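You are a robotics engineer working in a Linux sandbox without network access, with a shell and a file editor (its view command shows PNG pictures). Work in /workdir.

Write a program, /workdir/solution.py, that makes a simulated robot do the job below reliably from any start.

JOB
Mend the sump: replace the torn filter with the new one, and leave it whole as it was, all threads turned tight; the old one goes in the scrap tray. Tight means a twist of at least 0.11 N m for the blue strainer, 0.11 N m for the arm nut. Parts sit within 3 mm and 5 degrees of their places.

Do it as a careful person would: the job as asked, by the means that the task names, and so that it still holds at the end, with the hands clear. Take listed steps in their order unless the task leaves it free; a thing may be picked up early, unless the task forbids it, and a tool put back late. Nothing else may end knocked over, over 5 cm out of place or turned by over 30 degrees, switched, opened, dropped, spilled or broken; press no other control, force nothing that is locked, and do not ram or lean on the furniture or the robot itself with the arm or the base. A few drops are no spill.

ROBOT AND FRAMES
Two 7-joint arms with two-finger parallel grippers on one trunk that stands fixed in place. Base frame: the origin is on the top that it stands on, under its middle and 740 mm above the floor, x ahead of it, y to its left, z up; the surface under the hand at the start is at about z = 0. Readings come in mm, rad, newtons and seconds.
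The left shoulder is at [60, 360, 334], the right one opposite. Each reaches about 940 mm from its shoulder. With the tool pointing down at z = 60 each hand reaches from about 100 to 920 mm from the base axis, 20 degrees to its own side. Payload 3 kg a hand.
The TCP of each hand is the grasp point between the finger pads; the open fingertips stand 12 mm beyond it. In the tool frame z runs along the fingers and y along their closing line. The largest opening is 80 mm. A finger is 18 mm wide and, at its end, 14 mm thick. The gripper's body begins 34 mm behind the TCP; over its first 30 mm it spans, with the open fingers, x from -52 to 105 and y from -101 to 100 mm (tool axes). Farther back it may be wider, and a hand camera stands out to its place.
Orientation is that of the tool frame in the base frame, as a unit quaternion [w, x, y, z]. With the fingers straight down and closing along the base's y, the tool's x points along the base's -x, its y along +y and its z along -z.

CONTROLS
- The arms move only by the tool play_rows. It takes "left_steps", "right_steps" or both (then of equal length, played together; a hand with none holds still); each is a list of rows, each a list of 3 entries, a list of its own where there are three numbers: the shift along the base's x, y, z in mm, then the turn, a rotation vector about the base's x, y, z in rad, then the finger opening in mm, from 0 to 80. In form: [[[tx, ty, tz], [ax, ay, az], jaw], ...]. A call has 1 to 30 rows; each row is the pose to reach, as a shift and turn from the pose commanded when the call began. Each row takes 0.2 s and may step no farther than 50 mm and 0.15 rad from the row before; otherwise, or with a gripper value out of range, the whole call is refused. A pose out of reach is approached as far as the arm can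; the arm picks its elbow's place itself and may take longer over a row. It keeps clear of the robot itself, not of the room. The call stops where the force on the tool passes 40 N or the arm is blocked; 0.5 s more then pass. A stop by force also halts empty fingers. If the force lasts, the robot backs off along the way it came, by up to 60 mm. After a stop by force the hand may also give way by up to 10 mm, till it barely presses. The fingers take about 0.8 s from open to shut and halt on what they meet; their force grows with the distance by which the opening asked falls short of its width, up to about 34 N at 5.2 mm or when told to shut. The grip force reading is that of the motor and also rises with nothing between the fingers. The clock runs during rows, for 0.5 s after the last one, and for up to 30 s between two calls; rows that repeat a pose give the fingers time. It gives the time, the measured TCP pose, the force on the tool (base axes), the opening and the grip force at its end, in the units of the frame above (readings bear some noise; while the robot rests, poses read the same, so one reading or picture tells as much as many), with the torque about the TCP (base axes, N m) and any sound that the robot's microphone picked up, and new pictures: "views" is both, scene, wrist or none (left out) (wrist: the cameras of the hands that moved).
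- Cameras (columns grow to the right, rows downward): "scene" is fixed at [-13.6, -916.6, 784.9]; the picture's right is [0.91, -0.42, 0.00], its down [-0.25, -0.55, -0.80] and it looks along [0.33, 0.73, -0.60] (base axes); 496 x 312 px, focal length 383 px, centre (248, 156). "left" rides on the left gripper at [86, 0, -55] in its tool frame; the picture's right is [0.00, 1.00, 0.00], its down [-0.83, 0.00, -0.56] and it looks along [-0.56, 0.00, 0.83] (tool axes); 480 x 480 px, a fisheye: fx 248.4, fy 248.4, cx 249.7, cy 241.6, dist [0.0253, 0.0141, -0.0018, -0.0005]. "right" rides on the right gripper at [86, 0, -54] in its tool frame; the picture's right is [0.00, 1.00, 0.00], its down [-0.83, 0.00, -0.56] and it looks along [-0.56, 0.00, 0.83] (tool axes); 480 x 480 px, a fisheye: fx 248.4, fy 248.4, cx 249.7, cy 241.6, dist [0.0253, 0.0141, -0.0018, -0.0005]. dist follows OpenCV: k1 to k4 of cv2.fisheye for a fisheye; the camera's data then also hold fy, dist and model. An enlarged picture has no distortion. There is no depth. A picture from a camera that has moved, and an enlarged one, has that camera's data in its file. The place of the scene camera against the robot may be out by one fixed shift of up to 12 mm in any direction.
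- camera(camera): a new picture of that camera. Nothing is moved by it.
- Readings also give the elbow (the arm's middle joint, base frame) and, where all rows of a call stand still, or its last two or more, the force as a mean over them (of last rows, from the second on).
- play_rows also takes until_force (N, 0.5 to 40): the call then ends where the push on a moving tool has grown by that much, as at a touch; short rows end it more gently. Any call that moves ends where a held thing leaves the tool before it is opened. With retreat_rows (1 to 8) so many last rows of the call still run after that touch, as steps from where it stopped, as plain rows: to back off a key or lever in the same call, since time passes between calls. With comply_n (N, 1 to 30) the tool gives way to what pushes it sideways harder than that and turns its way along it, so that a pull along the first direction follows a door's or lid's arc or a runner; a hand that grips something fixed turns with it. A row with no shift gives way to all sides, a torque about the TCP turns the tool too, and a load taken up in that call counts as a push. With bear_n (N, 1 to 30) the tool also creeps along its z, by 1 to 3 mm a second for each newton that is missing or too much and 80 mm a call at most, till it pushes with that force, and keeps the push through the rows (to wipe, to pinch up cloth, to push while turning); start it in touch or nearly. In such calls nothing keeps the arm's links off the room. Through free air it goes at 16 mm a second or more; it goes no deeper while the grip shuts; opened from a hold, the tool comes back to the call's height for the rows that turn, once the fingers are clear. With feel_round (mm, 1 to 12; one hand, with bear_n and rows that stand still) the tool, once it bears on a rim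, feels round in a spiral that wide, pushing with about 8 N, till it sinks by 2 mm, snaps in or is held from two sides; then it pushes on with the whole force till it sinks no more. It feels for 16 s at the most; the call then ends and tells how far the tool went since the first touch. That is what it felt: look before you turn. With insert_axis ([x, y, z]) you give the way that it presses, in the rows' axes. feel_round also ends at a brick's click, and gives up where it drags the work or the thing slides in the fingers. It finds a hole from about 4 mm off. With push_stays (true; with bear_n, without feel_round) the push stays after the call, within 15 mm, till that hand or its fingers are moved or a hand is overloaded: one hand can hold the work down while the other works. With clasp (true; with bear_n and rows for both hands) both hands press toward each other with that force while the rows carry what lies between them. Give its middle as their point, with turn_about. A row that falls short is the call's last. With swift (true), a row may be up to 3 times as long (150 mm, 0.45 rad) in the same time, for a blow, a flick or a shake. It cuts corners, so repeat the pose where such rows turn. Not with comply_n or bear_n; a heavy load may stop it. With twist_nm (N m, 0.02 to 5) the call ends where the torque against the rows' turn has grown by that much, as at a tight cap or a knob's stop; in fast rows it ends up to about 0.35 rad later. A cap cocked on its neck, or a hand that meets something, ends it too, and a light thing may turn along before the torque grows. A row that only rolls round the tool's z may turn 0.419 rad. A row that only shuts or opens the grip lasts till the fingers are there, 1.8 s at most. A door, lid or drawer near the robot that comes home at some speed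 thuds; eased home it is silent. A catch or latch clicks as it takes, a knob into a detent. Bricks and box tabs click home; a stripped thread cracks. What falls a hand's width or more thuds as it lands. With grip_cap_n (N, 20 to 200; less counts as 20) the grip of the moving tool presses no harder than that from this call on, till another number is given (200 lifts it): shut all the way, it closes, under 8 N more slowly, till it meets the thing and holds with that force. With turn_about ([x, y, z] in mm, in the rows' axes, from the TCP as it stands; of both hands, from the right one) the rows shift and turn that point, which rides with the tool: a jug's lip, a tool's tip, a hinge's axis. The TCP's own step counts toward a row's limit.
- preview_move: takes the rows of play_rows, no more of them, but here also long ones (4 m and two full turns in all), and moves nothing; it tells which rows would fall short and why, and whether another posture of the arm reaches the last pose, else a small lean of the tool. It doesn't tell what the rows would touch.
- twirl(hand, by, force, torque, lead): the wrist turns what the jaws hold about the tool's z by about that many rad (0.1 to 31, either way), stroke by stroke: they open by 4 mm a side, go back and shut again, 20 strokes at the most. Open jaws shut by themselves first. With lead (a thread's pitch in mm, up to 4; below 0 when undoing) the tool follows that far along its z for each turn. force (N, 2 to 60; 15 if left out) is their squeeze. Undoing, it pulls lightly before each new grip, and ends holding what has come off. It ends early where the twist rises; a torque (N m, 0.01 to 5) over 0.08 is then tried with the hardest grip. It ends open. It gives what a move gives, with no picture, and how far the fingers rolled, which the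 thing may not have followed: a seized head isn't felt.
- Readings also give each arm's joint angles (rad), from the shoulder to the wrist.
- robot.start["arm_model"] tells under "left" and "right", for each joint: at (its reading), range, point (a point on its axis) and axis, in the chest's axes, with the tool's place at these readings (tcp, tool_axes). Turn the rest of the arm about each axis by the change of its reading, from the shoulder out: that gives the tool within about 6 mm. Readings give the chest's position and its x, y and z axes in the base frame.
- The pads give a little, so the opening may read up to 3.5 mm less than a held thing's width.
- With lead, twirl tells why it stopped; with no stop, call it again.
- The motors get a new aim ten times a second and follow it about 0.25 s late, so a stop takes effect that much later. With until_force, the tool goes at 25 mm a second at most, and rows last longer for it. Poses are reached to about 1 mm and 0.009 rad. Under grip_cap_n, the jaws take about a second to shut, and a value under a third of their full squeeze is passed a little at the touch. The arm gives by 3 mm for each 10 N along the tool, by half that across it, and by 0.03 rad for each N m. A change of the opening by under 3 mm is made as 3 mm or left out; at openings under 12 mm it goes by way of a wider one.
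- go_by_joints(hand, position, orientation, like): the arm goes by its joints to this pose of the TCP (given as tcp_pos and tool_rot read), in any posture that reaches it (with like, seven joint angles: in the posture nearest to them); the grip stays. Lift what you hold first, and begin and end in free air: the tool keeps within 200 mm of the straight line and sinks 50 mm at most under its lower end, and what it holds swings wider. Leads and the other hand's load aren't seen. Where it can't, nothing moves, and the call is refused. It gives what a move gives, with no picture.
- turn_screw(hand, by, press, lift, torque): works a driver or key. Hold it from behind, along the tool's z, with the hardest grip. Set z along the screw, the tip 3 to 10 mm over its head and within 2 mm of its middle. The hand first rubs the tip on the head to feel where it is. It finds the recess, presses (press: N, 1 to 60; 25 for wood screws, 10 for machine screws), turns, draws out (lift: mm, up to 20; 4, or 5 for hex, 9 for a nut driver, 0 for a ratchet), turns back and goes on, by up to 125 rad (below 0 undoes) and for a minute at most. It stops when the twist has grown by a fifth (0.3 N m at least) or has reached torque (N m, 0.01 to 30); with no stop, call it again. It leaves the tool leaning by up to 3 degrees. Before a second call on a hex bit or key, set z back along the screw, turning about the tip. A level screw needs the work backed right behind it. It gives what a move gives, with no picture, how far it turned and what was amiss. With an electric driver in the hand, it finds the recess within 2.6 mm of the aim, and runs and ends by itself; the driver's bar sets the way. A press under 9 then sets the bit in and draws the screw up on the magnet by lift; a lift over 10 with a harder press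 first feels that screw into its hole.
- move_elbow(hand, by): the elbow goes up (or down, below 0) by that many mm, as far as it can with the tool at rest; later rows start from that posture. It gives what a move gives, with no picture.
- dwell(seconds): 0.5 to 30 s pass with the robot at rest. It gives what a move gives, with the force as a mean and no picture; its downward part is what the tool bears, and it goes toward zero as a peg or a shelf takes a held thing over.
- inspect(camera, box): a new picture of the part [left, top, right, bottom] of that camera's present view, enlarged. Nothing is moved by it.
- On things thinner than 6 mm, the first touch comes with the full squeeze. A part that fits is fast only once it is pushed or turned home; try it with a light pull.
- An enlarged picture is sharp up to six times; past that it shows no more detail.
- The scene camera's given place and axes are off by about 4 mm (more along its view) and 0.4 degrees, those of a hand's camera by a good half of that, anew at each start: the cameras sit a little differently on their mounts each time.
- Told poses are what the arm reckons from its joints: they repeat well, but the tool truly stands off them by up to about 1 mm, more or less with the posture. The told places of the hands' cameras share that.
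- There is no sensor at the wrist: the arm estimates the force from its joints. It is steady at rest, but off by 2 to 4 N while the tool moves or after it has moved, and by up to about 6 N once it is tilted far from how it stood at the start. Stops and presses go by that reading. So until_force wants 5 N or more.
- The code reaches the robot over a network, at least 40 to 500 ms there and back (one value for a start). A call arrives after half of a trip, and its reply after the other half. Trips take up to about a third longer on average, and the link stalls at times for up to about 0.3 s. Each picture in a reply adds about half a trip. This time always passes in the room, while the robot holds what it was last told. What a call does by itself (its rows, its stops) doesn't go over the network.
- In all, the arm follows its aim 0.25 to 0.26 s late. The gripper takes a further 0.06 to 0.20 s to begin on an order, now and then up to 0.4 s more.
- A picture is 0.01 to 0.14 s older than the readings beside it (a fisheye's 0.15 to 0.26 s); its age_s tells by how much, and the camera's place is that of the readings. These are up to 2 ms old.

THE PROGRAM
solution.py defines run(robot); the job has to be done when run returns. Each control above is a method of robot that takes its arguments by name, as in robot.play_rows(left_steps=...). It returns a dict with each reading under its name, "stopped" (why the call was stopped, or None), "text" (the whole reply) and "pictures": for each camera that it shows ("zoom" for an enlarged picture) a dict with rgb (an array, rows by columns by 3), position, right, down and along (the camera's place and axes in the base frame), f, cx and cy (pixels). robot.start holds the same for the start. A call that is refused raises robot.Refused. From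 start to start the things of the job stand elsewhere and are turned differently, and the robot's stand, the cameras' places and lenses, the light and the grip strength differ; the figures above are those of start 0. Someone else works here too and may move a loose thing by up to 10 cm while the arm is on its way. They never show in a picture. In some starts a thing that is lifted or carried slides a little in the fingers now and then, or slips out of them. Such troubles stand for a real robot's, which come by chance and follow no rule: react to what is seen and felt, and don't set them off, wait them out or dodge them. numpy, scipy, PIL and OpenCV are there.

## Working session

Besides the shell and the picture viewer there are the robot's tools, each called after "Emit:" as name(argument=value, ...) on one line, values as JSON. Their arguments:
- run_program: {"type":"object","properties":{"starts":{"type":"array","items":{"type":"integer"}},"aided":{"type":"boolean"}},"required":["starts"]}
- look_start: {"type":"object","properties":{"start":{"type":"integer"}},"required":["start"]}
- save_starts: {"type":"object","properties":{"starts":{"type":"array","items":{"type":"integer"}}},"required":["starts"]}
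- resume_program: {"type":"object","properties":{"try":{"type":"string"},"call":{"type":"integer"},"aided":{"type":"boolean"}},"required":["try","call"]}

Start 0 reads:
clock: 0.0
left_tcp_pos: [552.0, -13.9, 424.1]
left_tool_rot: [0.0, 0.0, 1.0, 0.0]
left_force: [0.0, 0.0, 0.0]
left_wrist_torque: [0.01, 0.0, 0.0]
left_opening: 80.0
left_grip_force: 0.1
left_joint angles: [0.459, 0.183, 0.211, 1.602, -0.038, 1.363, 0.675]
left_elbow: [174.9, 284.0, 630.0]
right_tcp_pos: [441.2, -454.6, 409.7]
right_tool_rot: [0.0, -0.001, 1.0, 0.0]
right_force: [-0.1, 0.0, -0.3]
right_wrist_torque: [-0.02, 0.02, -0.01]
right_opening: 80.0
right_grip_force: 0.0
right_joint angles: [-0.204, -0.524, -0.033, 2.388, -0.016, 1.278, -0.23]
right_elbow: [-24.9, -345.0, 648.9]
chest position: [0.1, -0.1, 334.2]
chest axes: [[1.0, 0.0, 0.0], [0.0, 1.0, 0.0], [0.0, 0.0, 1.0]]
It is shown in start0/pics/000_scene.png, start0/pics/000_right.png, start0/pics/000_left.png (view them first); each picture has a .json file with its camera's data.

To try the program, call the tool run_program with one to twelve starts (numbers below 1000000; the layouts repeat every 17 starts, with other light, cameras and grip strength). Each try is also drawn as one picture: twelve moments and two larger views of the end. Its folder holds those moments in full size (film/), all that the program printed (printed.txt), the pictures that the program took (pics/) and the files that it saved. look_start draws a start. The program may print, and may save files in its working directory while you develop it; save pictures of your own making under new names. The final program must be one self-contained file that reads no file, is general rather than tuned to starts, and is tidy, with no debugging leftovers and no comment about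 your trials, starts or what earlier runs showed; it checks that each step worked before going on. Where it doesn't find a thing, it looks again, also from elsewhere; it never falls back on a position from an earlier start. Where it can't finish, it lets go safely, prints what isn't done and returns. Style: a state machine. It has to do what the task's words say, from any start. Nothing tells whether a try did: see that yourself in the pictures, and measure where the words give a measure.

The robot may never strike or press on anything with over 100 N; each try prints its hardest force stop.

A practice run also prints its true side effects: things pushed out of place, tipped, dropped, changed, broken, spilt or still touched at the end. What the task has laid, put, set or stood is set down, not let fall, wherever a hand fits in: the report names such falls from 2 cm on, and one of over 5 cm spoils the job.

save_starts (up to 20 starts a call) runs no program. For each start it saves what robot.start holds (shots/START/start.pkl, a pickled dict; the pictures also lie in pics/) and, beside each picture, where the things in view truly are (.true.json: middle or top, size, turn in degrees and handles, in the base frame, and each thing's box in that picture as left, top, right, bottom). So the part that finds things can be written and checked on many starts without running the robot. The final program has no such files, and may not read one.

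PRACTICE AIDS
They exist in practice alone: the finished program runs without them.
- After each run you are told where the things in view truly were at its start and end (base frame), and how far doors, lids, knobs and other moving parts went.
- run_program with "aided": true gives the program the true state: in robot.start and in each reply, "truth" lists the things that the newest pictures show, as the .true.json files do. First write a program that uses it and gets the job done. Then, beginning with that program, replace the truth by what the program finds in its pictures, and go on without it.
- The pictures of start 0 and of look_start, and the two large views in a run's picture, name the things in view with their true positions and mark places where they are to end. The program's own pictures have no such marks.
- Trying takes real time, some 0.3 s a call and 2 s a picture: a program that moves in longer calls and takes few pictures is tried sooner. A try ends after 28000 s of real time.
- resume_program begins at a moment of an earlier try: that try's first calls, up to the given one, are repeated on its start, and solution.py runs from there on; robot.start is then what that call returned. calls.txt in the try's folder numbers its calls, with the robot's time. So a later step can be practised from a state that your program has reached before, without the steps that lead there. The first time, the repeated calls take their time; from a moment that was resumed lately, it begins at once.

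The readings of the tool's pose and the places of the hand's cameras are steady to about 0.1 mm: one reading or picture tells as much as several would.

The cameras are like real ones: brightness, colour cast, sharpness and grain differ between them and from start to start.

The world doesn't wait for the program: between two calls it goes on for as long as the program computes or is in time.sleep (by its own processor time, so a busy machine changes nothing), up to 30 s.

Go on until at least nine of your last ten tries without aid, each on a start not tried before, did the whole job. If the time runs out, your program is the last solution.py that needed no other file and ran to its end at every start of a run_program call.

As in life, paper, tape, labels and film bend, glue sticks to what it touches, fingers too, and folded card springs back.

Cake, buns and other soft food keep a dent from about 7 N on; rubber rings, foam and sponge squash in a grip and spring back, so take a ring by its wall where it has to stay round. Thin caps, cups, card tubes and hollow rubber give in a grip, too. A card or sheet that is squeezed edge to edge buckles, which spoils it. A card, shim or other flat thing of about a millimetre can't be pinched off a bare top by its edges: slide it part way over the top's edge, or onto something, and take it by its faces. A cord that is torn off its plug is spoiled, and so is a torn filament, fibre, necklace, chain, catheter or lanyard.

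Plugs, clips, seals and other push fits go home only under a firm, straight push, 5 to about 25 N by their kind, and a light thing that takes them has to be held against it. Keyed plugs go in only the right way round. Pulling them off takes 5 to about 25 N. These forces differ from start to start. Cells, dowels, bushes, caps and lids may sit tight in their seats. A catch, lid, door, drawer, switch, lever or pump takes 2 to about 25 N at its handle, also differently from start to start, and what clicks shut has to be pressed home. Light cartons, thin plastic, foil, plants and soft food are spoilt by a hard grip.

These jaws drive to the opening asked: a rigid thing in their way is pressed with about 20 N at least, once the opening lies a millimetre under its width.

```bash
cd /workdir; ls -laR . | head -50; cat start0/pics/*.json; nproc; free -g; python3 -c "import cv2, scipy, numpy; print(cv2.__version__, scipy.__version__, numpy.__version__)"; pip list 2>/dev/null
```

```text
.:
total 16
drwxr-xr-x  4 agent agent 4096 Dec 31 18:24 .
drwxr-xr-x 22 root  root  4096 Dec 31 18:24 ..
drwxr-xr-x  2 agent agent 4096 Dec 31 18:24 pics
drwxr-xr-x  3 agent agent 4096 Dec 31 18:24 start0

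./pics:
total 8
drwxr-xr-x 2 agent agent 4096 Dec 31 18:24 .
drwxr-xr-x 4 agent agent 4096 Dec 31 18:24 ..

./start0:
total 12
drwxr-xr-x 3 agent agent 4096 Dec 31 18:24 .
drwxr-xr-x 4 agent agent 4096 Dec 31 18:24 ..
drwxr-xr-x 2 agent agent 4096 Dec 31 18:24 pics

./start0/pics:
total 744
drwxr-xr-x 2 agent agent   4096 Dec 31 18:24 .
drwxr-xr-x 3 agent agent   4096 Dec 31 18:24 ..
-rw-r--r-- 1 agent agent    270 Jan  1  1970 000_left.json
-rw-r--r-- 1 agent agent 273365 Jan  1  1970 000_left.png
-rw-r--r-- 1 agent agent    269 Jan  1  1970 000_right.json
-rw-r--r-- 1 agent agent 255976 Jan  1  1970 000_right.png
-rw-r--r-- 1 agent agent    196 Jan  1  1970 000_scene.json
-rw-r--r-- 1 agent agent 207681 Jan  1  1970 000_scene.png
{"position": [466.8, -13.7, 478.6], "right": [0.0005, 1.0, -0.0013], "down": [0.8271, 0.0003, 0.5622], "along": [0.5622, -0.0014, -0.8271], "f": 248.4, "cx": 249.7, "cy": 241.6, "fy": 248.4, "dist": [0.0253, 0.0141, -0.0018, -0.0005], "model": "fisheye", "age_s": 0.241}{"position": [356.1, -455.6, 464.8], "right": [-0.0021, 1.0, -0.0009], "down": [0.8265, 0.0023, 0.563], "along": [0.563, 0.0004, -0.8265], "f": 248.4, "cx": 249.7, "cy": 241.6, "fy": 248.4, "dist": [0.0253, 0.0141, -0.0018, -0.0005], "model": "fisheye", "age_s": 0.225}{"position": [-13.6, -916.6, 784.9], "right": [0.9093, -0.4162, 0.0], "down": [-0.2507, -0.5477, -0.7982], "along": [0.3322, 0.7258, -0.6024], "f": 382.9, "cx": 248.0, "cy": 156.0, "age_s": 0.037}2
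               total        used        free      shared  buff/cache   available
Mem:               3           0           3           0           0           3
Swap:              0           0           0
4.12.0 1.16.1 2.3.5
```

View /workdir/start0/pics/000_scene.png

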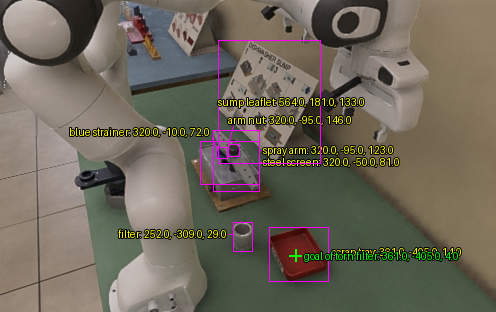

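View /workdir/start0/pics/000_left.png

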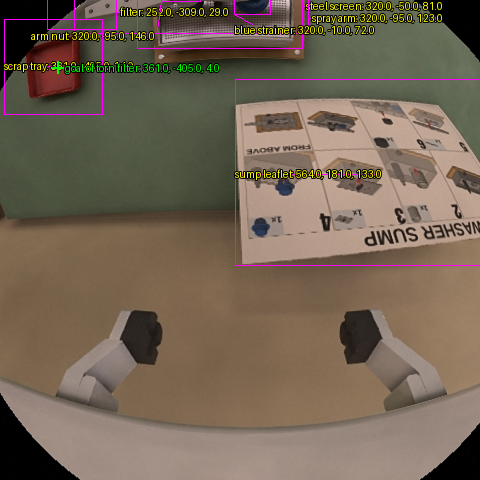

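View /workdir/start0/pics/000_right.png

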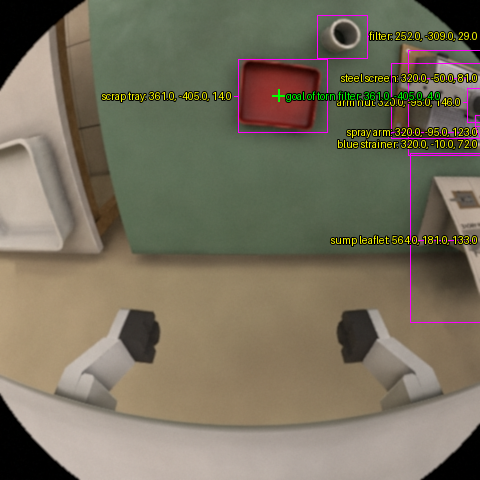

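Emit:
save_starts(starts=[0,1,2,3,4,5,6,7,8,9,10,11,12,13,14,15,16])

```text
shots/0: start.pkl, pics/000_scene.true.json, pics/000_right.true.json, pics/000_left.true.json
shots/1: start.pkl, pics/000_scene.true.json, pics/000_right.true.json, pics/000_left.true.json
shots/2: start.pkl, pics/000_scene.true.json, pics/000_right.true.json, pics/000_left.true.json
shots/3: start.pkl, pics/000_scene.true.json, pics/000_right.true.json, pics/000_left.true.json
shots/4: start.pkl, pics/000_scene.true.json, pics/000_right.true.json, pics/000_left.true.json
shots/5: start.pkl, pics/000_scene.true.json, pics/000_right.true.json, pics/000_left.true.json
shots/6: start.pkl, pics/000_scene.true.json, pics/000_right.true.json, pics/000_left.true.json
shots/7: start.pkl, pics/000_scene.true.json, pics/000_right.true.json, pics/000_left.true.json
shots/8: start.pkl, pics/000_scene.true.json, pics/000_right.true.json, pics/000_left.true.json
shots/9: start.pkl, pics/000_scene.true.json, pics/000_right.true.json, pics/000_left.true.json
shots/10: start.pkl, pics/000_scene.true.json, pics/000_right.true.json, pics/000_left.true.json
shots/11: start.pkl, pics/000_scene.true.json, pics/000_right.true.json, pics/000_left.true.json
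shots/12: start.pkl, pics/000_scene.true.json, pics/000_right.true.json, pics/000_left.true.json
shots/13: start.pkl, pics/000_scene.true.json, pics/000_right.true.json, pics/000_left.true.json
shots/14: start.pkl, pics/000_scene.true.json, pics/000_right.true.json, pics/000_left.true.json
shots/15: start.pkl, pics/000_scene.true.json, pics/000_right.true.json, pics/000_left.true.json
shots/16: start.pkl, pics/000_scene.true.json, pics/000_right.true.json, pics/000_left.true.json
```

```bash
cd /workdir; ls shots/0 shots/0/pics; cat shots/0/pics/000_scene.true.json; echo; python3 -c "
import pickle
d=pickle.load(open('shots/0/start.pkl','rb'))
for k,v in d.items():
    if k!='pictures': print(k,':',v)
for k,v in d['pictures'].items(): print(k,{a:(b.shape if a=='rgb' else b) for a,b in v.items()})
"
```

```text
shots/0:
pics
start.pkl

shots/0/pics:
000_left.json
000_left.png
000_left.true.json
000_right.json
000_right.png
000_right.true.json
000_scene.json
000_scene.png
000_scene.true.json
{"time_s": 0.0, "things": [{"name": "filter", "centre": [252.0, -309.0, 29.0], "size": [48.0, 48.0, 57.0], "yaw": 118.0, "tilt": 0, "foot_top_z": [0.0, 57.0], "box": [233, 222, 252, 251]}, {"name": "steel screen", "centre": [320.0, -50.0, 81.0], "size": [190.0, 122.0, 21.0], "yaw": -90.0, "tilt": 0, "foot_top_z": [70.0, 91.0], "box": [200, 141, 259, 184]}, {"name": "spray arm", "centre": [320.0, -95.0, 123.0], "size": [300.0, 40.0, 22.0], "yaw": -90.0, "tilt": 0, "foot_top_z": [112.0, 134.0], "box": [213, 130, 259, 191]}, {"name": "blue strainer", "centre": [320.0, -10.0, 72.0], "size": [50.0, 50.0, 50.0], "yaw": -90.0, "tilt": 0, "foot_top_z": [47.0, 97.0], "box": [216, 147, 227, 158]}, {"name": "arm nut", "centre": [320.0, -95.0, 146.0], "size": [32.0, 32.0, 21.0], "yaw": -90.0, "tilt":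 0, "foot_top_z": [135.0, 156.0], "box": [228, 144, 239, 156]}, {"name": "scrap tray", "top": [361.0, -405.0, 4.0], "size": [120.0, 100.0], "yaw": -95.0}, {"name": "sump leaflet", "centre": [564.0, 181.0, 133.0], "size": [420.0, 193.0, 265.0], "yaw": -84.0, "tilt": 0, "foot_top_z": [0.0, 265.0], "box": [218, 40, 320, 163]}, {"name": "scrap tray", "centre": [361.0, -405.0, 14.0], "size": [130.0, 110.0, 28.0], "yaw": -95.0, "tilt": 0, "foot_top_z": [0.0, 28.0], "box": [269, 227, 328, 281]}]}
stopped : None
text : clock: 0.0
left_tcp_pos: [552.0, -13.9, 424.1]
left_tool_rot: [0.0, 0.0, 1.0, 0.0]
left_force: [0.0, 0.0, 0.0]
left_wrist_torque: [0.01, 0.0, 0.0]
left_opening: 80.0
left_grip_force: 0.1
left_joint angles: [0.459, 0.183, 0.211, 1.602, -0.038, 1.363, 0.675]
left_elbow: [174.9, 284.0, 630.0]
right_tcp_pos: [441.2, -454.6, 409.7]
right_tool_rot: [0.0, -0.001, 1.0, 0.0]
right_force: [-0.1, 0.0, -0.3]
right_wrist_torque: [-0.02, 0.02, -0.01]
right_opening: 80.0
right_grip_force: 0.0
right_joint angles: [-0.204, -0.524, -0.033, 2.388, -0.016, 1.278, -0.23]
right_elbow: [-24.9, -345.0, 648.9]
chest position: [0.1, -0.1, 334.2]
chest axes: [[1.0, 0.0, 0.0], [0.0, 1.0, 0.0], [0.0, 0.0, 1.0]]
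clock : 0.0
left_tcp_pos : [552.0, -13.9, 424.1]
left_tool_rot : [0.0, 0.0, 1.0, 0.0]
left_force : [0.0, 0.0, 0.0]
left_wrist_torque : [0.01, 0.0, 0.0]
left_opening : 80.0
left_grip_force : 0.1
left_joint angles : [0.459, 0.183, 0.211, 1.602, -0.038, 1.363, 0.675]
left_elbow : [174.9, 284.0, 630.0]
right_tcp_pos : [441.2, -454.6, 409.7]
right_tool_rot : [0.0, -0.001, 1.0, 0.0]
right_force : [-0.1, 0.0, -0.3]
right_wrist_torque : [-0.02, 0.02, -0.01]
right_opening : 80.0
right_grip_force : 0.0
right_joint angles : [-0.204, -0.524, -0.033, 2.388, -0.016, 1.278, -0.23]
right_elbow : [-24.9, -345.0, 648.9]
chest position : [0.1, -0.1, 334.2]
chest axes : [[1.0, 0.0, 0.0], [0.0, 1.0, 0.0], [0.0, 0.0, 1.0]]
arm_model : {'left': {'at': [0.45832, 0.18239, 0.21188, 1.60169, -0.03875, 1.36223, 0.67509], 'range': [[-2.86234, 2.86234], [-1.72788, 1.72788], [-2.86234, 2.86234], [0.10472, 3.03687], [-2.86234, 2.86234], [-0.57596, 3.12414], [-3.64774, 2.07694]], 'point': [[60.0, 360.0, 0.0], [60.0, 360.0, 0.0], [111.4, 334.6, 310.8], [174.9, 284.0, 296.2], [483.5, 41.1, 297.1], [483.5, 41.1, 297.1], [552.2, -13.9, 190.0]], 'axis': [[0.0, 0.0, -1.0], [0.4425, 0.8968, 0.0], [-0.1627, 0.0803, -0.9834], [0.618, 0.7852, -0.0381], [-0.7637, 0.6112, 0.2077], [0.6248, 0.7808, -0.0002], [0.0006, -0.0003, 1.0]], 'slides': [False, False, False, False, False, False, False], 'tcp': [552.1, -13.8, 90.0], 'tool_axes': [[-1.0, -0.0002, 0.0006], [-0.0002, 1.0, 0.0003], [-0.0006, 0.0003, -1.0]]}, 'right': {'at': [-0.20473, -0.52412, -0.03246, 2.38813, -0.01641, 1.27706, -0.23073], 'range': [[-2.86234, 2.86234], [-1.72788, 1.72788], [-2.86234, 2.86234], [0.10472, 3.03687], [-2.86234, 2.86234], [-0.57596, 3.12414], [-3.64774, 2.07694]], 'point': [[60.0, -360.0, 0.0], [60.0, -360.0, 0.0], [-94.8, -327.9, 273.6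], [-25.5, -345.0, 314.9], [355.5, -434.8, 282.8], [355.5, -434.8, 282.8], [441.3, -454.7, 175.8]], 'axis': [[0.0, 0.0, 1.0], [0.2033, 0.9791, 0.0], [-0.49, 0.1017, 0.8658], [0.2308, 0.9729, 0.0163], [0.9325, -0.2163, -0.2893], [0.2262, 0.9741, 0.0006], [0.0004, 0.0005, -1.0]], 'slides': [False, False, False, False, False, False, False], 'tcp': [441.3, -454.6, 75.8], 'tool_axes': [[-1.0, -0.0026, -0.0004], [-0.0026, 1.0, 0.0005], [0.0004, 0.0005, -1.0]]}}
scene {'position': array([ -13.6, -916.6,  784.9]), 'right': array([ 0.9093, -0.4162,  0.    ]), 'down': array([-0.2507, -0.5477, -0.7982]), 'along': array([ 0.3322,  0.7258, -0.6024]), 'f': 382.9, 'cx': 248.0, 'cy': 156.0, 'age_s': 0.037, 'rgb': (312, 496, 3)}
right {'position': array([ 356.1, -455.6,  464.8]), 'right': array([-2.1e-03,  1.0e+00, -9.0e-04]), 'down': array([0.8265, 0.0023, 0.563 ]), 'along': array([ 5.630e-01,  4.000e-04, -8.265e-01]), 'f': 248.4, 'cx': 249.7, 'cy': 241.6, 'fy': 248.4, 'dist': array([ 0.0253,  0.0141, -0.0018, -0.0005]), 'model': 'fisheye', 'age_s': 0.225, 'rgb': (480, 480, 3)}
left {'position': array([466.8, -13.7, 478.6]), 'right': array([ 5.0e-04,  1.0e+00, -1.3e-03]), 'down': array([8.271e-01, 3.000e-04, 5.622e-01]), 'along': array([ 0.5622, -0.0014, -0.8271]), 'f': 248.4, 'cx': 249.7, 'cy': 241.6, 'fy': 248.4, 'dist': array([ 0.0253,  0.0141, -0.0018, -0.0005]), 'model': 'fisheye', 'age_s': 0.241, 'rgb': (480, 480, 3)}
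```

```bash
cd /workdir; python3 -c "
import json,glob,pickle
for s in range(17):
    d=pickle.load(open(f'shots/{s}/start.pkl','rb'))
    print('== ',s, d['left_tcp_pos'], d['right_tcp_pos'], d['pictures']['scene']['position'])
    seen={}
    for c in ['scene','left','right']:
        t=json.load(open(f'shots/{s}/pics/000_{c}.true.json'))
        items = t if isinstance(t,list) else t.get('things',t)
        for it in items:
            seen.setdefault(it['name'],[it,[]])[1].append(c[0])
    for n,(it,c) in seen.items():
        print('   ',n,''.join(c),{k:v for k,v in it.items() if k not in('name','box')})
" | head -150
```

```text
==  0 [552.0, -13.9, 424.1] [441.2, -454.6, 409.7] [ -13.6 -916.6  784.9]
    filter slr {'centre': [252.0, -309.0, 29.0], 'size': [48.0, 48.0, 57.0], 'yaw': 118.0, 'tilt': 0, 'foot_top_z': [0.0, 57.0]}
    steel screen slr {'centre': [320.0, -50.0, 81.0], 'size': [190.0, 122.0, 21.0], 'yaw': -90.0, 'tilt': 0, 'foot_top_z': [70.0, 91.0]}
    spray arm slr {'centre': [320.0, -95.0, 123.0], 'size': [300.0, 40.0, 22.0], 'yaw': -90.0, 'tilt': 0, 'foot_top_z': [112.0, 134.0]}
    blue strainer slr {'centre': [320.0, -10.0, 72.0], 'size': [50.0, 50.0, 50.0], 'yaw': -90.0, 'tilt': 0, 'foot_top_z': [47.0, 97.0]}
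    arm nut slr {'centre': [320.0, -95.0, 146.0], 'size': [32.0, 32.0, 21.0], 'yaw': -90.0, 'tilt': 0, 'foot_top_z': [135.0, 156.0]}
    scrap tray ssllrr {'top': [361.0, -405.0, 4.0], 'size': [120.0, 100.0], 'yaw': -95.0}
    sump leaflet slr {'centre': [564.0, 181.0, 133.0], 'size': [420.0, 193.0, 265.0], 'yaw': -84.0, 'tilt': 0, 'foot_top_z': [0.0, 265.0]}
==  1 [485.2, 2.5, 415.6] [433.3, -404.9, 439.2] [ -132.7 -1237.8  1076. ]
    filter slr {'centre': [148.0, -210.0, 29.0], 'size': [48.0, 48.0, 57.0], 'yaw': 145.0, 'tilt': 0, 'foot_top_z': [0.0, 57.0]}
    steel screen slr {'centre': [370.0, -100.0, 81.0], 'size': [190.0, 122.0, 21.0], 'yaw': -90.0, 'tilt': 0, 'foot_top_z': [70.0, 91.0]}
    spray arm slr {'centre': [370.0, -145.0, 123.0], 'size': [300.0, 40.0, 22.0], 'yaw': -90.0, 'tilt': 0, 'foot_top_z': [112.0, 134.0]}
    blue strainer slr {'centre': [370.0, -60.0, 72.0], 'size': [50.0, 50.0, 50.0], 'yaw': -90.0, 'tilt': 0, 'foot_top_z': [47.0, 97.0]}
    arm nut slr {'centre': [370.0, -145.0, 146.0], 'size': [32.0, 32.0, 21.0], 'yaw': -90.0, 'tilt': 0, 'foot_top_z': [135.0, 156.0]}
    scrap tray ssllrr {'top': [469.0, -356.0, 4.0], 'size': [120.0, 100.0], 'yaw': -59.0}
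    sump leaflet slr {'centre': [603.0, 118.0, 133.0], 'size': [420.0, 193.0, 265.0], 'yaw': -87.0, 'tilt': 0, 'foot_top_z': [0.0, 265.0]}
==  2 [485.0, 12.9, 365.0] [350.0, -434.8, 438.5] [   -6.1 -1477.3   803.8]
    filter slr {'centre': [133.0, -210.0, 29.0], 'size': [48.0, 48.0, 57.0], 'yaw': -41.0, 'tilt': 0, 'foot_top_z': [0.0, 57.0]}
    steel screen slr {'centre': [370.0, -100.0, 81.0], 'size': [190.0, 122.0, 21.0], 'yaw': -90.0, 'tilt': 0, 'foot_top_z': [70.0, 91.0]}
    spray arm slr {'centre': [370.0, -145.0, 123.0], 'size': [300.0, 40.0, 22.0], 'yaw': -90.0, 'tilt': 0, 'foot_top_z': [112.0, 134.0]}
    blue strainer slr {'centre': [370.0, -60.0, 72.0], 'size': [50.0, 50.0, 50.0], 'yaw': -90.0, 'tilt': 0, 'foot_top_z': [47.0, 97.0]}
    arm nut slr {'centre': [370.0, -145.0, 146.0], 'size': [32.0, 32.0, 21.0], 'yaw': -90.0, 'tilt': 0, 'foot_top_z': [135.0, 156.0]}
    scrap tray ssllrr {'top': [262.0, -428.0, 4.0], 'size': [120.0, 100.0], 'yaw': 10.0}
    sump leaflet slr {'centre': [590.0, 130.0, 133.0], 'size': [420.0, 193.0, 265.0], 'yaw': -78.0, 'tilt': 0, 'foot_top_z': [0.0, 265.0]}
==  3 [557.7, -50.5, 349.0] [358.7, -429.3, 432.0] [ -178.2 -1292.9   564.1]
    filter slr {'centre': [245.0, -350.0, 29.0], 'size': [48.0, 48.0, 57.0], 'yaw': 87.0, 'tilt': 0, 'foot_top_z': [0.0, 57.0]}
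    steel screen slr {'centre': [370.0, -150.0, 81.0], 'size': [190.0, 122.0, 21.0], 'yaw': -90.0, 'tilt': 0, 'foot_top_z': [70.0, 91.0]}
    spray arm slr {'centre': [370.0, -195.0, 123.0], 'size': [300.0, 40.0, 22.0], 'yaw': -90.0, 'tilt': 0, 'foot_top_z': [112.0, 134.0]}
    blue strainer slr {'centre': [370.0, -110.0, 72.0], 'size': [50.0, 50.0, 50.0], 'yaw': -90.0, 'tilt': 0, 'foot_top_z': [47.0, 97.0]}
    arm nut slr {'centre': [370.0, -195.0, 146.0], 'size': [32.0, 32.0, 21.0], 'yaw': -90.0, 'tilt': 0, 'foot_top_z': [135.0, 156.0]}
    scrap tray slr {'top': [523.0, -362.0, 4.0], 'size': [120.0, 100.0], 'yaw': -125.0}
    sump leaflet slr {'centre': [586.0, 138.0, 133.0], 'size': [420.0, 193.0, 265.0], 'yaw': -90.0, 'tilt': 0, 'foot_top_z': [0.0, 265.0]}
==  4 [484.6, -11.0, 390.0] [531.6, -389.9, 396.7] [-84.2 -14.4 889. ]
    filter slr {'centre': [279.0, -256.0, 29.0], 'size': [48.0, 48.0, 57.0], 'yaw': -67.0, 'tilt': 0, 'foot_top_z': [0.0, 57.0]}
    steel screen slr {'centre': [320.0, -50.0, 81.0], 'size': [190.0, 122.0, 21.0], 'yaw': -90.0, 'tilt': 0, 'foot_top_z': [70.0, 91.0]}
    spray arm slr {'centre': [320.0, -95.0, 123.0], 'size': [300.0, 40.0, 22.0], 'yaw': -90.0, 'tilt': 0, 'foot_top_z': [112.0, 134.0]}
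    blue strainer slr {'centre': [320.0, -10.0, 72.0], 'size': [50.0, 50.0, 50.0], 'yaw': -90.0, 'tilt': 0, 'foot_top_z': [47.0, 97.0]}
    arm nut slr {'centre': [320.0, -95.0, 146.0], 'size': [32.0, 32.0, 21.0], 'yaw': -90.0, 'tilt': 0, 'foot_top_z': [135.0, 156.0]}
    scrap tray ssllrr {'top': [506.0, -351.0, 4.0], 'size': [120.0, 100.0], 'yaw': -92.0}
    sump leaflet slr {'centre': [582.0, 182.0, 133.0], 'size': [420.0, 193.0, 265.0], 'yaw': -87.0, 'tilt': 0, 'foot_top_z': [0.0, 265.0]}
==  5 [484.9, -25.6, 353.3] [498.2, -458.4, 441.4] [-100.5  -35.5  881.5]
    filter slr {'centre': [416.0, -254.0, 29.0], 'size': [48.0, 48.0, 57.0], 'yaw': 156.0, 'tilt': 0, 'foot_top_z': [0.0, 57.0]}
    steel screen slr {'centre': [320.0, -50.0, 81.0], 'size': [190.0, 122.0, 21.0], 'yaw': -90.0, 'tilt': 0, 'foot_top_z': [70.0, 91.0]}
    spray arm slr {'centre': [320.0, -95.0, 123.0], 'size': [300.0, 40.0, 22.0], 'yaw': -90.0, 'tilt': 0, 'foot_top_z': [112.0, 134.0]}
    blue strainer slr {'centre': [320.0, -10.0, 72.0], 'size': [50.0, 50.0, 50.0], 'yaw': -90.0, 'tilt': 0, 'foot_top_z': [47.0, 97.0]}
    arm nut slr {'centre': [320.0, -95.0, 146.0], 'size': [32.0, 32.0, 21.0], 'yaw': -90.0, 'tilt': 0, 'foot_top_z': [135.0, 156.0]}
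    scrap tray slr {'top': [298.0, -420.0, 4.0], 'size': [120.0, 100.0], 'yaw': -121.0}
    sump leaflet slr {'centre': [585.0, 210.0, 133.0], 'size': [420.0, 193.0, 265.0], 'yaw': -88.0, 'tilt': 0, 'foot_top_z': [0.0, 265.0]}
==  6 [518.6, -11.3, 399.1] [411.0, -455.1, 378.4] [-90.7 -23.1 884.9]
    filter slr {'centre': [254.0, -283.0, 29.0], 'size': [48.0, 48.0, 57.0], 'yaw': -134.0, 'tilt': 0, 'foot_top_z': [0.0, 57.0]}
    steel screen slr {'centre': [320.0, -50.0, 81.0], 'size': [190.0, 122.0, 21.0], 'yaw': -90.0, 'tilt': 0, 'foot_top_z': [70.0, 91.0]}
    spray arm slr {'centre': [320.0, -95.0, 123.0], 'size': [300.0, 40.0, 22.0], 'yaw': -90.0, 'tilt': 0, 'foot_top_z': [112.0, 134.0]}
    blue strainer slr {'centre': [320.0, -10.0, 72.0], 'size': [50.0, 50.0, 50.0], 'yaw': -90.0, 'tilt': 0, 'foot_top_z': [47.0, 97.0]}
    arm nut slr {'centre': [320.0, -95.0, 146.0], 'size': [32.0, 32.0, 21.0], 'yaw': -90.0, 'tilt': 0, 'foot_top_z': [135.0, 156.0]}
    scrap tray ssllrr {'top': [407.0, -386.0, 4.0], 'size': [120.0, 100.0], 'yaw': -61.0}
    sump leaflet slr {'centre': [526.0, 269.0, 133.0], 'size': [420.0, 193.0, 265.0], 'yaw': -91.0, 'tilt': 0, 'foot_top_z': [0.0, 265.0]}
==  7 [546.3, -81.1, 388.0] [344.0, -445.3, 340.2] [-90.3 -35.6 890.2]
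    filter slr {'centre': [235.0, -485.0, 29.0], 'size': [48.0, 48.0, 57.0], 'yaw': 67.0, 'tilt': 0, 'foot_top_z': [0.0, 57.0]}
    steel screen slr {'centre': [370.0, -200.0, 81.0], 'size': [190.0, 122.0, 21.0], 'yaw': -90.0, 'tilt': 0, 'foot_top_z': [70.0, 91.0]}
    spray arm slr {'centre': [370.0, -245.0, 123.0], 'size': [300.0, 40.0, 22.0], 'yaw': -90.0, 'tilt': 0, 'foot_top_z': [112.0, 134.0]}
    blue strainer slr {'centre': [370.0, -160.0, 72.0], 'size': [50.0, 50.0, 50.0], 'yaw': -90.0, 'tilt': 0, 'foot_top_z': [47.0, 97.0]}
    arm nut slr {'centre': [370.0, -245.0, 146.0], 'size': [32.0, 32.0, 21.0], 'yaw': -90.0, 'tilt': 0, 'foot_top_z': [135.0, 156.0]}
    scrap tray ssllrr {'top': [479.0, -492.0, 4.0], 'size': [120.0, 100.0], 'yaw': -106.0}
    sump leaflet slr {'centre': [577.0, 149.0, 133.0], 'size': [420.0, 193.0, 265.0], 'yaw': -72.0, 'tilt': 0, 'foot_top_z': [0.0, 265.0]}
==  8 [481.7, 58.6, 428.8] [373.1, -372.7, 402.3] [-98.6 -34.8 882.6]
    filter slr {'centre': [266.0, -239.0, 29.0], 'size': [48.0, 48.0, 57.0], 'yaw': 58.0, 'tilt': 0, 'foot_top_z': [0.0, 57.0]}
    steel screen slr {'centre': [320.0, -50.0, 81.0], 'size': [190.0, 122.0, 21.0], 'yaw': -90.0, 'tilt': 0, 'foot_top_z': [70.0, 91.0]}
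    spray arm slr {'centre': [320.0, -95.0, 123.0], 'size': [300.0, 40.0, 22.0], 'yaw': -90.0, 'tilt': 0, 'foot_top_z': [112.0, 134.0]}
    blue strainer slr {'centre': [320.0, -10.0, 72.0], 'size': [50.0, 50.0, 50.0], 'yaw': -90.0, 'tilt': 0, 'foot_top_z': [47.0, 97.0]}
    arm nut slr {'centre': [320.0, -95.0, 146.0], 'size': [32.0, 32.0, 21.0], 'yaw': -90.0, 'tilt': 0, 'foot_top_z': [135.0, 156.0]}
    scrap tray ssllrr {'top': [404.0, -423.0, 4.0], 'size': [120.0, 100.0], 'yaw': -67.0}
    sump leaflet slr {'centre': [536.0, 243.0, 133.0], 'size': [420.0, 193.0, 265.0], 'yaw': -92.0, 'tilt': 0, 'foot_top_z': [0.0, 265.0]}
==  9 [483.2, 44.6, 381.4] [410.5, -355.5, 420.5] [-89.  -15.  884.4]
    filter slr {'centre': [307.0, -406.0, 29.0], 'size': [48.0, 48.0, 57.0], 'yaw': 92.0, 'tilt': 0, 'foot_top_z': [0.0, 57.0]}
    steel screen slr {'centre': [320.0, -50.0, 81.0], 'size': [190.0, 122.0, 21.0], 'yaw': -90.0, 'tilt': 0, 'foot_top_z': [70.0, 91.0]}
    spray arm slr {'centre': [320.0, -95.0, 123.0], 'size': [300.0, 40.0, 22.0], 'yaw': -90.0, 'tilt': 0, 'foot_top_z': [112.0, 134.0]}
    blue strainer slr {'centre': [320.0, -10.0, 72.0], 'size': [50.0, 50.0, 50.0], 'yaw': -90.0, 'tilt': 0, 'foot_top_z': [47.0, 97.0]}
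    arm nut slr {'centre': [320.0, -95.0, 146.0], 'size': [32.0, 32.0, 21.0], 'yaw': -90.0, 'tilt': 0, 'foot_top_z': [135.0, 156.0]}
    scrap tray ssllrr {'top': [478.0, -289.0, 4.0], 'size': [120.0, 100.0], 'yaw': -94.0}
    sump leaflet slr {'centre': [550.0, 148.0, 133.0], 'size': [420.0, 193.0, 265.0], 'yaw': -84.0, 'tilt': 0, 'foot_top_z': [0.0, 265.0]}
==  10 [481.5, -62.2, 372.2] [376.3, -353.7, 430.0] [-89.7 -28.  887.5]
    filter slr {'centre': [418.0, -462.0, 29.0], 'size': [48.0, 48.0, 57.0], 'yaw': 138.0, 'tilt': 0, 'foot_top_z': [0.0, 57.0]}
    steel screen slr {'centre': [370.0, -100.0, 81.0], 'size': [190.0, 122.0, 21.0], 'yaw': -90.0, 'tilt': 0, 'foot_top_z': [70.0, 91.0]}
    spray arm slr {'centre': [370.0, -145.0, 123.0], 'size': [300.0, 40.0, 22.0], 'yaw': -90.0, 'tilt': 0, 'foot_top_z': [112.0, 134.0]}
    blue strainer slr {'centre': [370.0, -60.0, 72.0], 'size': [50.0, 50.0, 50.0], 'yaw': -90.0, 'tilt': 0, 'foot_top_z': [47.0, 97.0]}
    arm nut slr {'centre': [370.0, -145.0, 146.0], 'size': [32.0, 32.0, 21.0], 'yaw': -90.0, 'tilt': 0, 'foot_top_z': [135.0, 156.0]}
    scrap tray ssllrr {'top': [346.0, -325.0, 4.0], 'size': [120.0, 100.0], 'yaw': 63.0}
    sump leaflet slr {'centre': [609.0, 208.0, 133.0], 'size': [420.0, 193.0, 265.0], 'yaw': -92.0, 'tilt': 0, 'foot_top_z': [0.0, 265.0]}
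==  11 [576.2, 16.6, 355.7] [482.3, -376.5, 413.9] [-98.6  -9.1 875.9]
    filter slr {'centre': [80.0, -187.0, 29.0], 'size': [48.0, 48.0, 57.0], 'yaw': -116.0, 'tilt': 0, 'foot_top_z': [0.0, 57.0]}
    steel screen slr {'centre': [320.0, -50.0, 81.0], 'size': [190.0, 122.0, 21.0], 'yaw': -90.0, 'tilt': 0, 'foot_top_z': [70.0, 91.0]}
    spray arm slr {'centre': [320.0, -95.0, 123.0], 'size': [300.0, 40.0, 22.0], 'yaw': -90.0, 'tilt': 0, 'foot_top_z': [112.0, 134.0]}
    blue strainer slr {'centre': [320.0, -10.0, 72.0], 'size': [50.0, 50.0, 50.0], 'yaw': -90.0, 'tilt': 0, 'foot_top_z': [47.0, 97.0]}
    arm nut slr {'centre': [320.0, -95.0, 146.0], 'size': [32.0, 32.0, 21.0], 'yaw': -90.0, 'tilt': 0, 'foot_top_z': [135.0, 156.0]}
    scrap tray ssllrr {'top': [391.0, -289.0, 4.0], 'size': [120.0, 100.0], 'yaw': 62.0}
    sump leaflet slr {'centre': [513.0, 285.0, 133.0], 'size': [420.0, 193.0, 265.0], 'yaw': -86.0, 'tilt': 0, 'foot_top_z': [0.0, 265.0]}
==  12 [485.2, 4.1, 355.8] [519.6, -455.6, 424.2] [  -40.1 -1028.9   636.4]
    filter slr {'centre': [136.0, -113.0, 29.0], 'size': [48.0, 48.0, 57.0], 'yaw': 167.0, 'tilt': 0, 'foot_top_z': [0.0, 57.0]}
    steel screen slr {'centre': [320.0, -50.0, 81.0], 'size': [190.0, 122.0, 21.0], 'yaw': -90.0, 'tilt': 0, 'foot_top_z': [70.0, 91.0]}
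    spray arm slr {'centre': [320.0, -95.0, 123.0], 'size': [300.0, 40.0, 22.0], 'yaw': -90.0, 'tilt': 0, 'foot_top_z': [112.0, 134.0]}
    blue strainer slr {'centre': [320.0, -10.0, 72.0], 'size': [50.0, 50.0, 50.0], 'yaw': -90.0, 'tilt': 0, 'foot_top_z': [47.0, 97.0]}
    arm nut slr {'centre': [320.0, -95.0, 146.0], 'size': [32.0, 32.0, 21.0], 'yaw': -90.0, 'tilt': 0, 'foot_top_z': [135.0, 156.0]}
    scrap tray slr {'top': [256.0, -371.0, 4.0], 'size': [120.0, 100.0], 'yaw': -87.0}
    sump leaflet slr {'centre': [548.0, 231.0, 133.0], 'size': [420.0, 193.0, 265.0], 'yaw': -86.0, 'tilt': 0, 'foot_top_z': [0.0, 265.0]}
==  13 [580.7, -12.4, 336.2] [448.2, -487.6, 420.7] [-1006.4  4233.1  1529.8]
    filter slr {'centre': [192.0, -229.0, 29.0], 'size': [48.0, 48.0, 57.0], 'yaw': 29.0, 'tilt': 0, 'foot_top_z': [0.0, 57.0]}
    steel screen slr {'centre': [370.0, -200.0, 81.0], 'size': [190.0, 122.0, 21.0], 'yaw': -90.0, 'tilt': 0, 'foot_top_z': [70.0, 91.0]}
    spray arm slr {'centre': [370.0, -245.0, 123.0], 'size': [300.0, 40.0, 22.0], 'yaw': -90.0, 'tilt': 0, 'foot_top_z': [112.0, 134.0]}
    blue strainer slr {'centre': [370.0, -160.0, 72.0], 'size': [50.0, 50.0, 50.0], 'yaw': -90.0, 'tilt': 0, 'foot_top_z': [47.0, 97.0]}
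    arm nut slr {'centre': [370.0, -245.0, 146.0], 'size': [32.0, 32.0, 21.0], 'yaw': -90.0, 'tilt': 0, 'foot_top_z': [135.0, 156.0]}
    scrap tray ssllrr {'top': [302.0, -497.0, 4.0], 'size': [120.0, 100.0], 'yaw': 158.0}
    sump leaflet slr {'centre': [602.0, 72.0, 133.0], 'size': [420.0, 193.0, 265.0], 'yaw': -98.0, 'tilt': 0, 'foot_top_z': [0.0, 265.0]}
==  14 [485.4, -0.4, 375.1] [363.1, -550.2, 436.4] [ -238.5 -1295.9  1254.4]
    filter slr {'centre': [316.0, -443.0, 29.0], 'size': [48.0, 48.0, 57.0], 'yaw': 9.0, 'tilt': 0, 'foot_top_z': [0.0, 57.0]}
    steel screen slr {'centre': [320.0, -250.0, 81.0], 'size': [190.0, 122.0, 21.0], 'yaw': -90.0, 'tilt': 0, 'foot_top_z': [70.0, 91.0]}
    spray arm slr {'centre': [320.0, -295.0, 123.0], 'size': [300.0, 40.0, 22.0], 'yaw': -90.0, 'tilt': 0, 'foot_top_z': [112.0, 134.0]}
    blue strainer slr {'centre': [320.0, -210.0, 72.0], 'size': [50.0, 50.0, 50.0], 'yaw': -90.0, 'tilt': 0, 'foot_top_z': [47.0, 97.0]}
    arm nut slr {'centre': [320.0, -295.0, 146.0], 'size': [32.0, 32.0, 21.0], 'yaw': -90.0, 'tilt': 0, 'foot_top_z': [135.0, 156.0]}
    scrap tray slr {'top': [176.0, -617.0, 4.0], 'size': [120.0, 100.0], 'yaw': 42.0}
    sump leaflet slr {'centre': [579.0, -5.0, 133.0], 'size': [420.0, 193.0, 265.0], 'yaw': -89.0, 'tilt': 0, 'foot_top_z': [0.0, 265.0]}
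==  15 [521.0, 12.1, 383.6] [508.7, -468.6, 345.2] [ -174.3 -1347.9   795.6]
    filter slr {'centre': [164.0, -166.0, 29.0], 'size': [48.0, 48.0, 57.0], 'yaw': -148.0, 'tilt': 0, 'foot_top_z': [0.0, 57.0]}
    steel screen slr {'centre': [370.0, -50.0, 81.0], 'size': [190.0, 122.0, 21.0], 'yaw': -90.0, 'tilt': 0, 'foot_top_z': [70.0, 91.0]}
    spray arm slr {'centre': [370.0, -95.0, 123.0], 'size': [300.0, 40.0, 22.0], 'yaw': -90.0, 'tilt': 0, 'foot_top_z': [112.0, 134.0]}
    blue strainer slr {'centre': [370.0, -10.0, 72.0], 'size': [50.0, 50.0, 50.0], 'yaw': -90.0, 'tilt': 0, 'foot_top_z': [47.0, 97.0]}
    arm nut slr {'centre': [370.0, -95.0, 146.0], 'size': [32.0, 32.0, 21.0], 'yaw': -90.0, 'tilt': 0, 'foot_top_z': [135.0, 156.0]}
    scrap tray ssllrr {'top': [348.0, -432.0, 4.0], 'size': [120.0, 100.0], 'yaw': -93.0}
    sump leaflet slr {'centre': [595.0, 90.0, 133.0], 'size': [420.0, 193.0, 265.0], 'yaw': -86.0, 'tilt': 0, 'foot_top_z': [0.0, 265.0]}
==  16 [483.8, 38.4, 393.1] [453.2, -374.7, 365.0] [ -367.2 -2198.   1142.8]
    filter slr {'centre': [145.0, -252.0, 29.0], 'size': [48.0, 48.0, 57.0], 'yaw': 92.0, 'tilt': 0, 'foot_top_z': [0.0, 57.0]}
    steel screen slr {'centre': [320.0, -50.0, 81.0], 'size': [190.0, 122.0, 21.0], 'yaw': -90.0, 'tilt': 0, 'foot_top_z': [70.0, 91.0]}
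    spray arm slr {'centre': [320.0, -95.0, 123.0], 'size': [300.0, 40.0, 22.0], 'yaw': -90.0, 'tilt': 0, 'foot_top_z': [112.0, 134.0]}
    blue strainer slr {'centre': [320.0, -10.0, 72.0], 'size': [50.0, 50.0, 50.0], 'yaw': -90.0, 'tilt': 0, 'foot_top_z': [47.0, 97.0]}
    arm nut slr {'centre': [320.0, -95.0, 146.0], 'size': [32.0, 32.0, 21.0], 'yaw': -90.0, 'tilt': 0, 'foot_top_z': [135.0, 156.0]}
    scrap tray ssllrr {'top': [468.0, -386.0, 4.0], 'size': [120.0, 100.0], 'yaw': -58.0}
    sump leaflet slr {'centre': [550.0, 134.0, 133.0], 'size': [420.0, 193.0, 265.0], 'yaw': -81.0, 'tilt': 0, 'foot_top_z': [0.0, 265.0]}
```

```bash
cd /workdir; mkdir -p tmp; cat > mont.py <<'E'
import sys,cv2,numpy as np
def mont(files,out,cols=3,scale=1.0,labels=None):
    ims=[cv2.imread(f) if isinstance(f,str) else f for f in files]
    ims=[cv2.resize(i,None,fx=scale,fy=scale,interpolation=cv2.INTER_AREA if scale<1 else cv2.INTER_CUBIC) for i in ims]
    h=max(i.shape[0] for i in ims);w=max(i.shape[1] for i in ims)
    rows=(len(ims)+cols-1)//cols
    M=np.zeros((rows*h,cols*w,3),np.uint8)
    for k,i in enumerate(ims):
        r,c=divmod(k,cols);M[r*h:r*h+i.shape[0],c*w:c*w+i.shape[1]]=i
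        lab=labels[k] if labels else (files[k][-26:] if isinstance(files[k],str) else str(k))
        cv2.putText(M,lab,(c*w+3,r*h+14),0,0.45,(0,255,255),1)
    cv2.imwrite(out,M)
if __name__=='__main__':
    mont(sys.argv[4:],sys.argv[1],int(sys.argv[2]),float(sys.argv[3]))
E
python3 mont.py tmp/a.png 4 0.9 $(for i in $(seq 1 16); do echo shots/$i/pics/000_scene.png; done)
python3 mont.py tmp/b.png 4 0.8 $(for i in $(seq 1 16); do echo shots/$i/pics/000_right.png; done)
```

```text
(no output)
```

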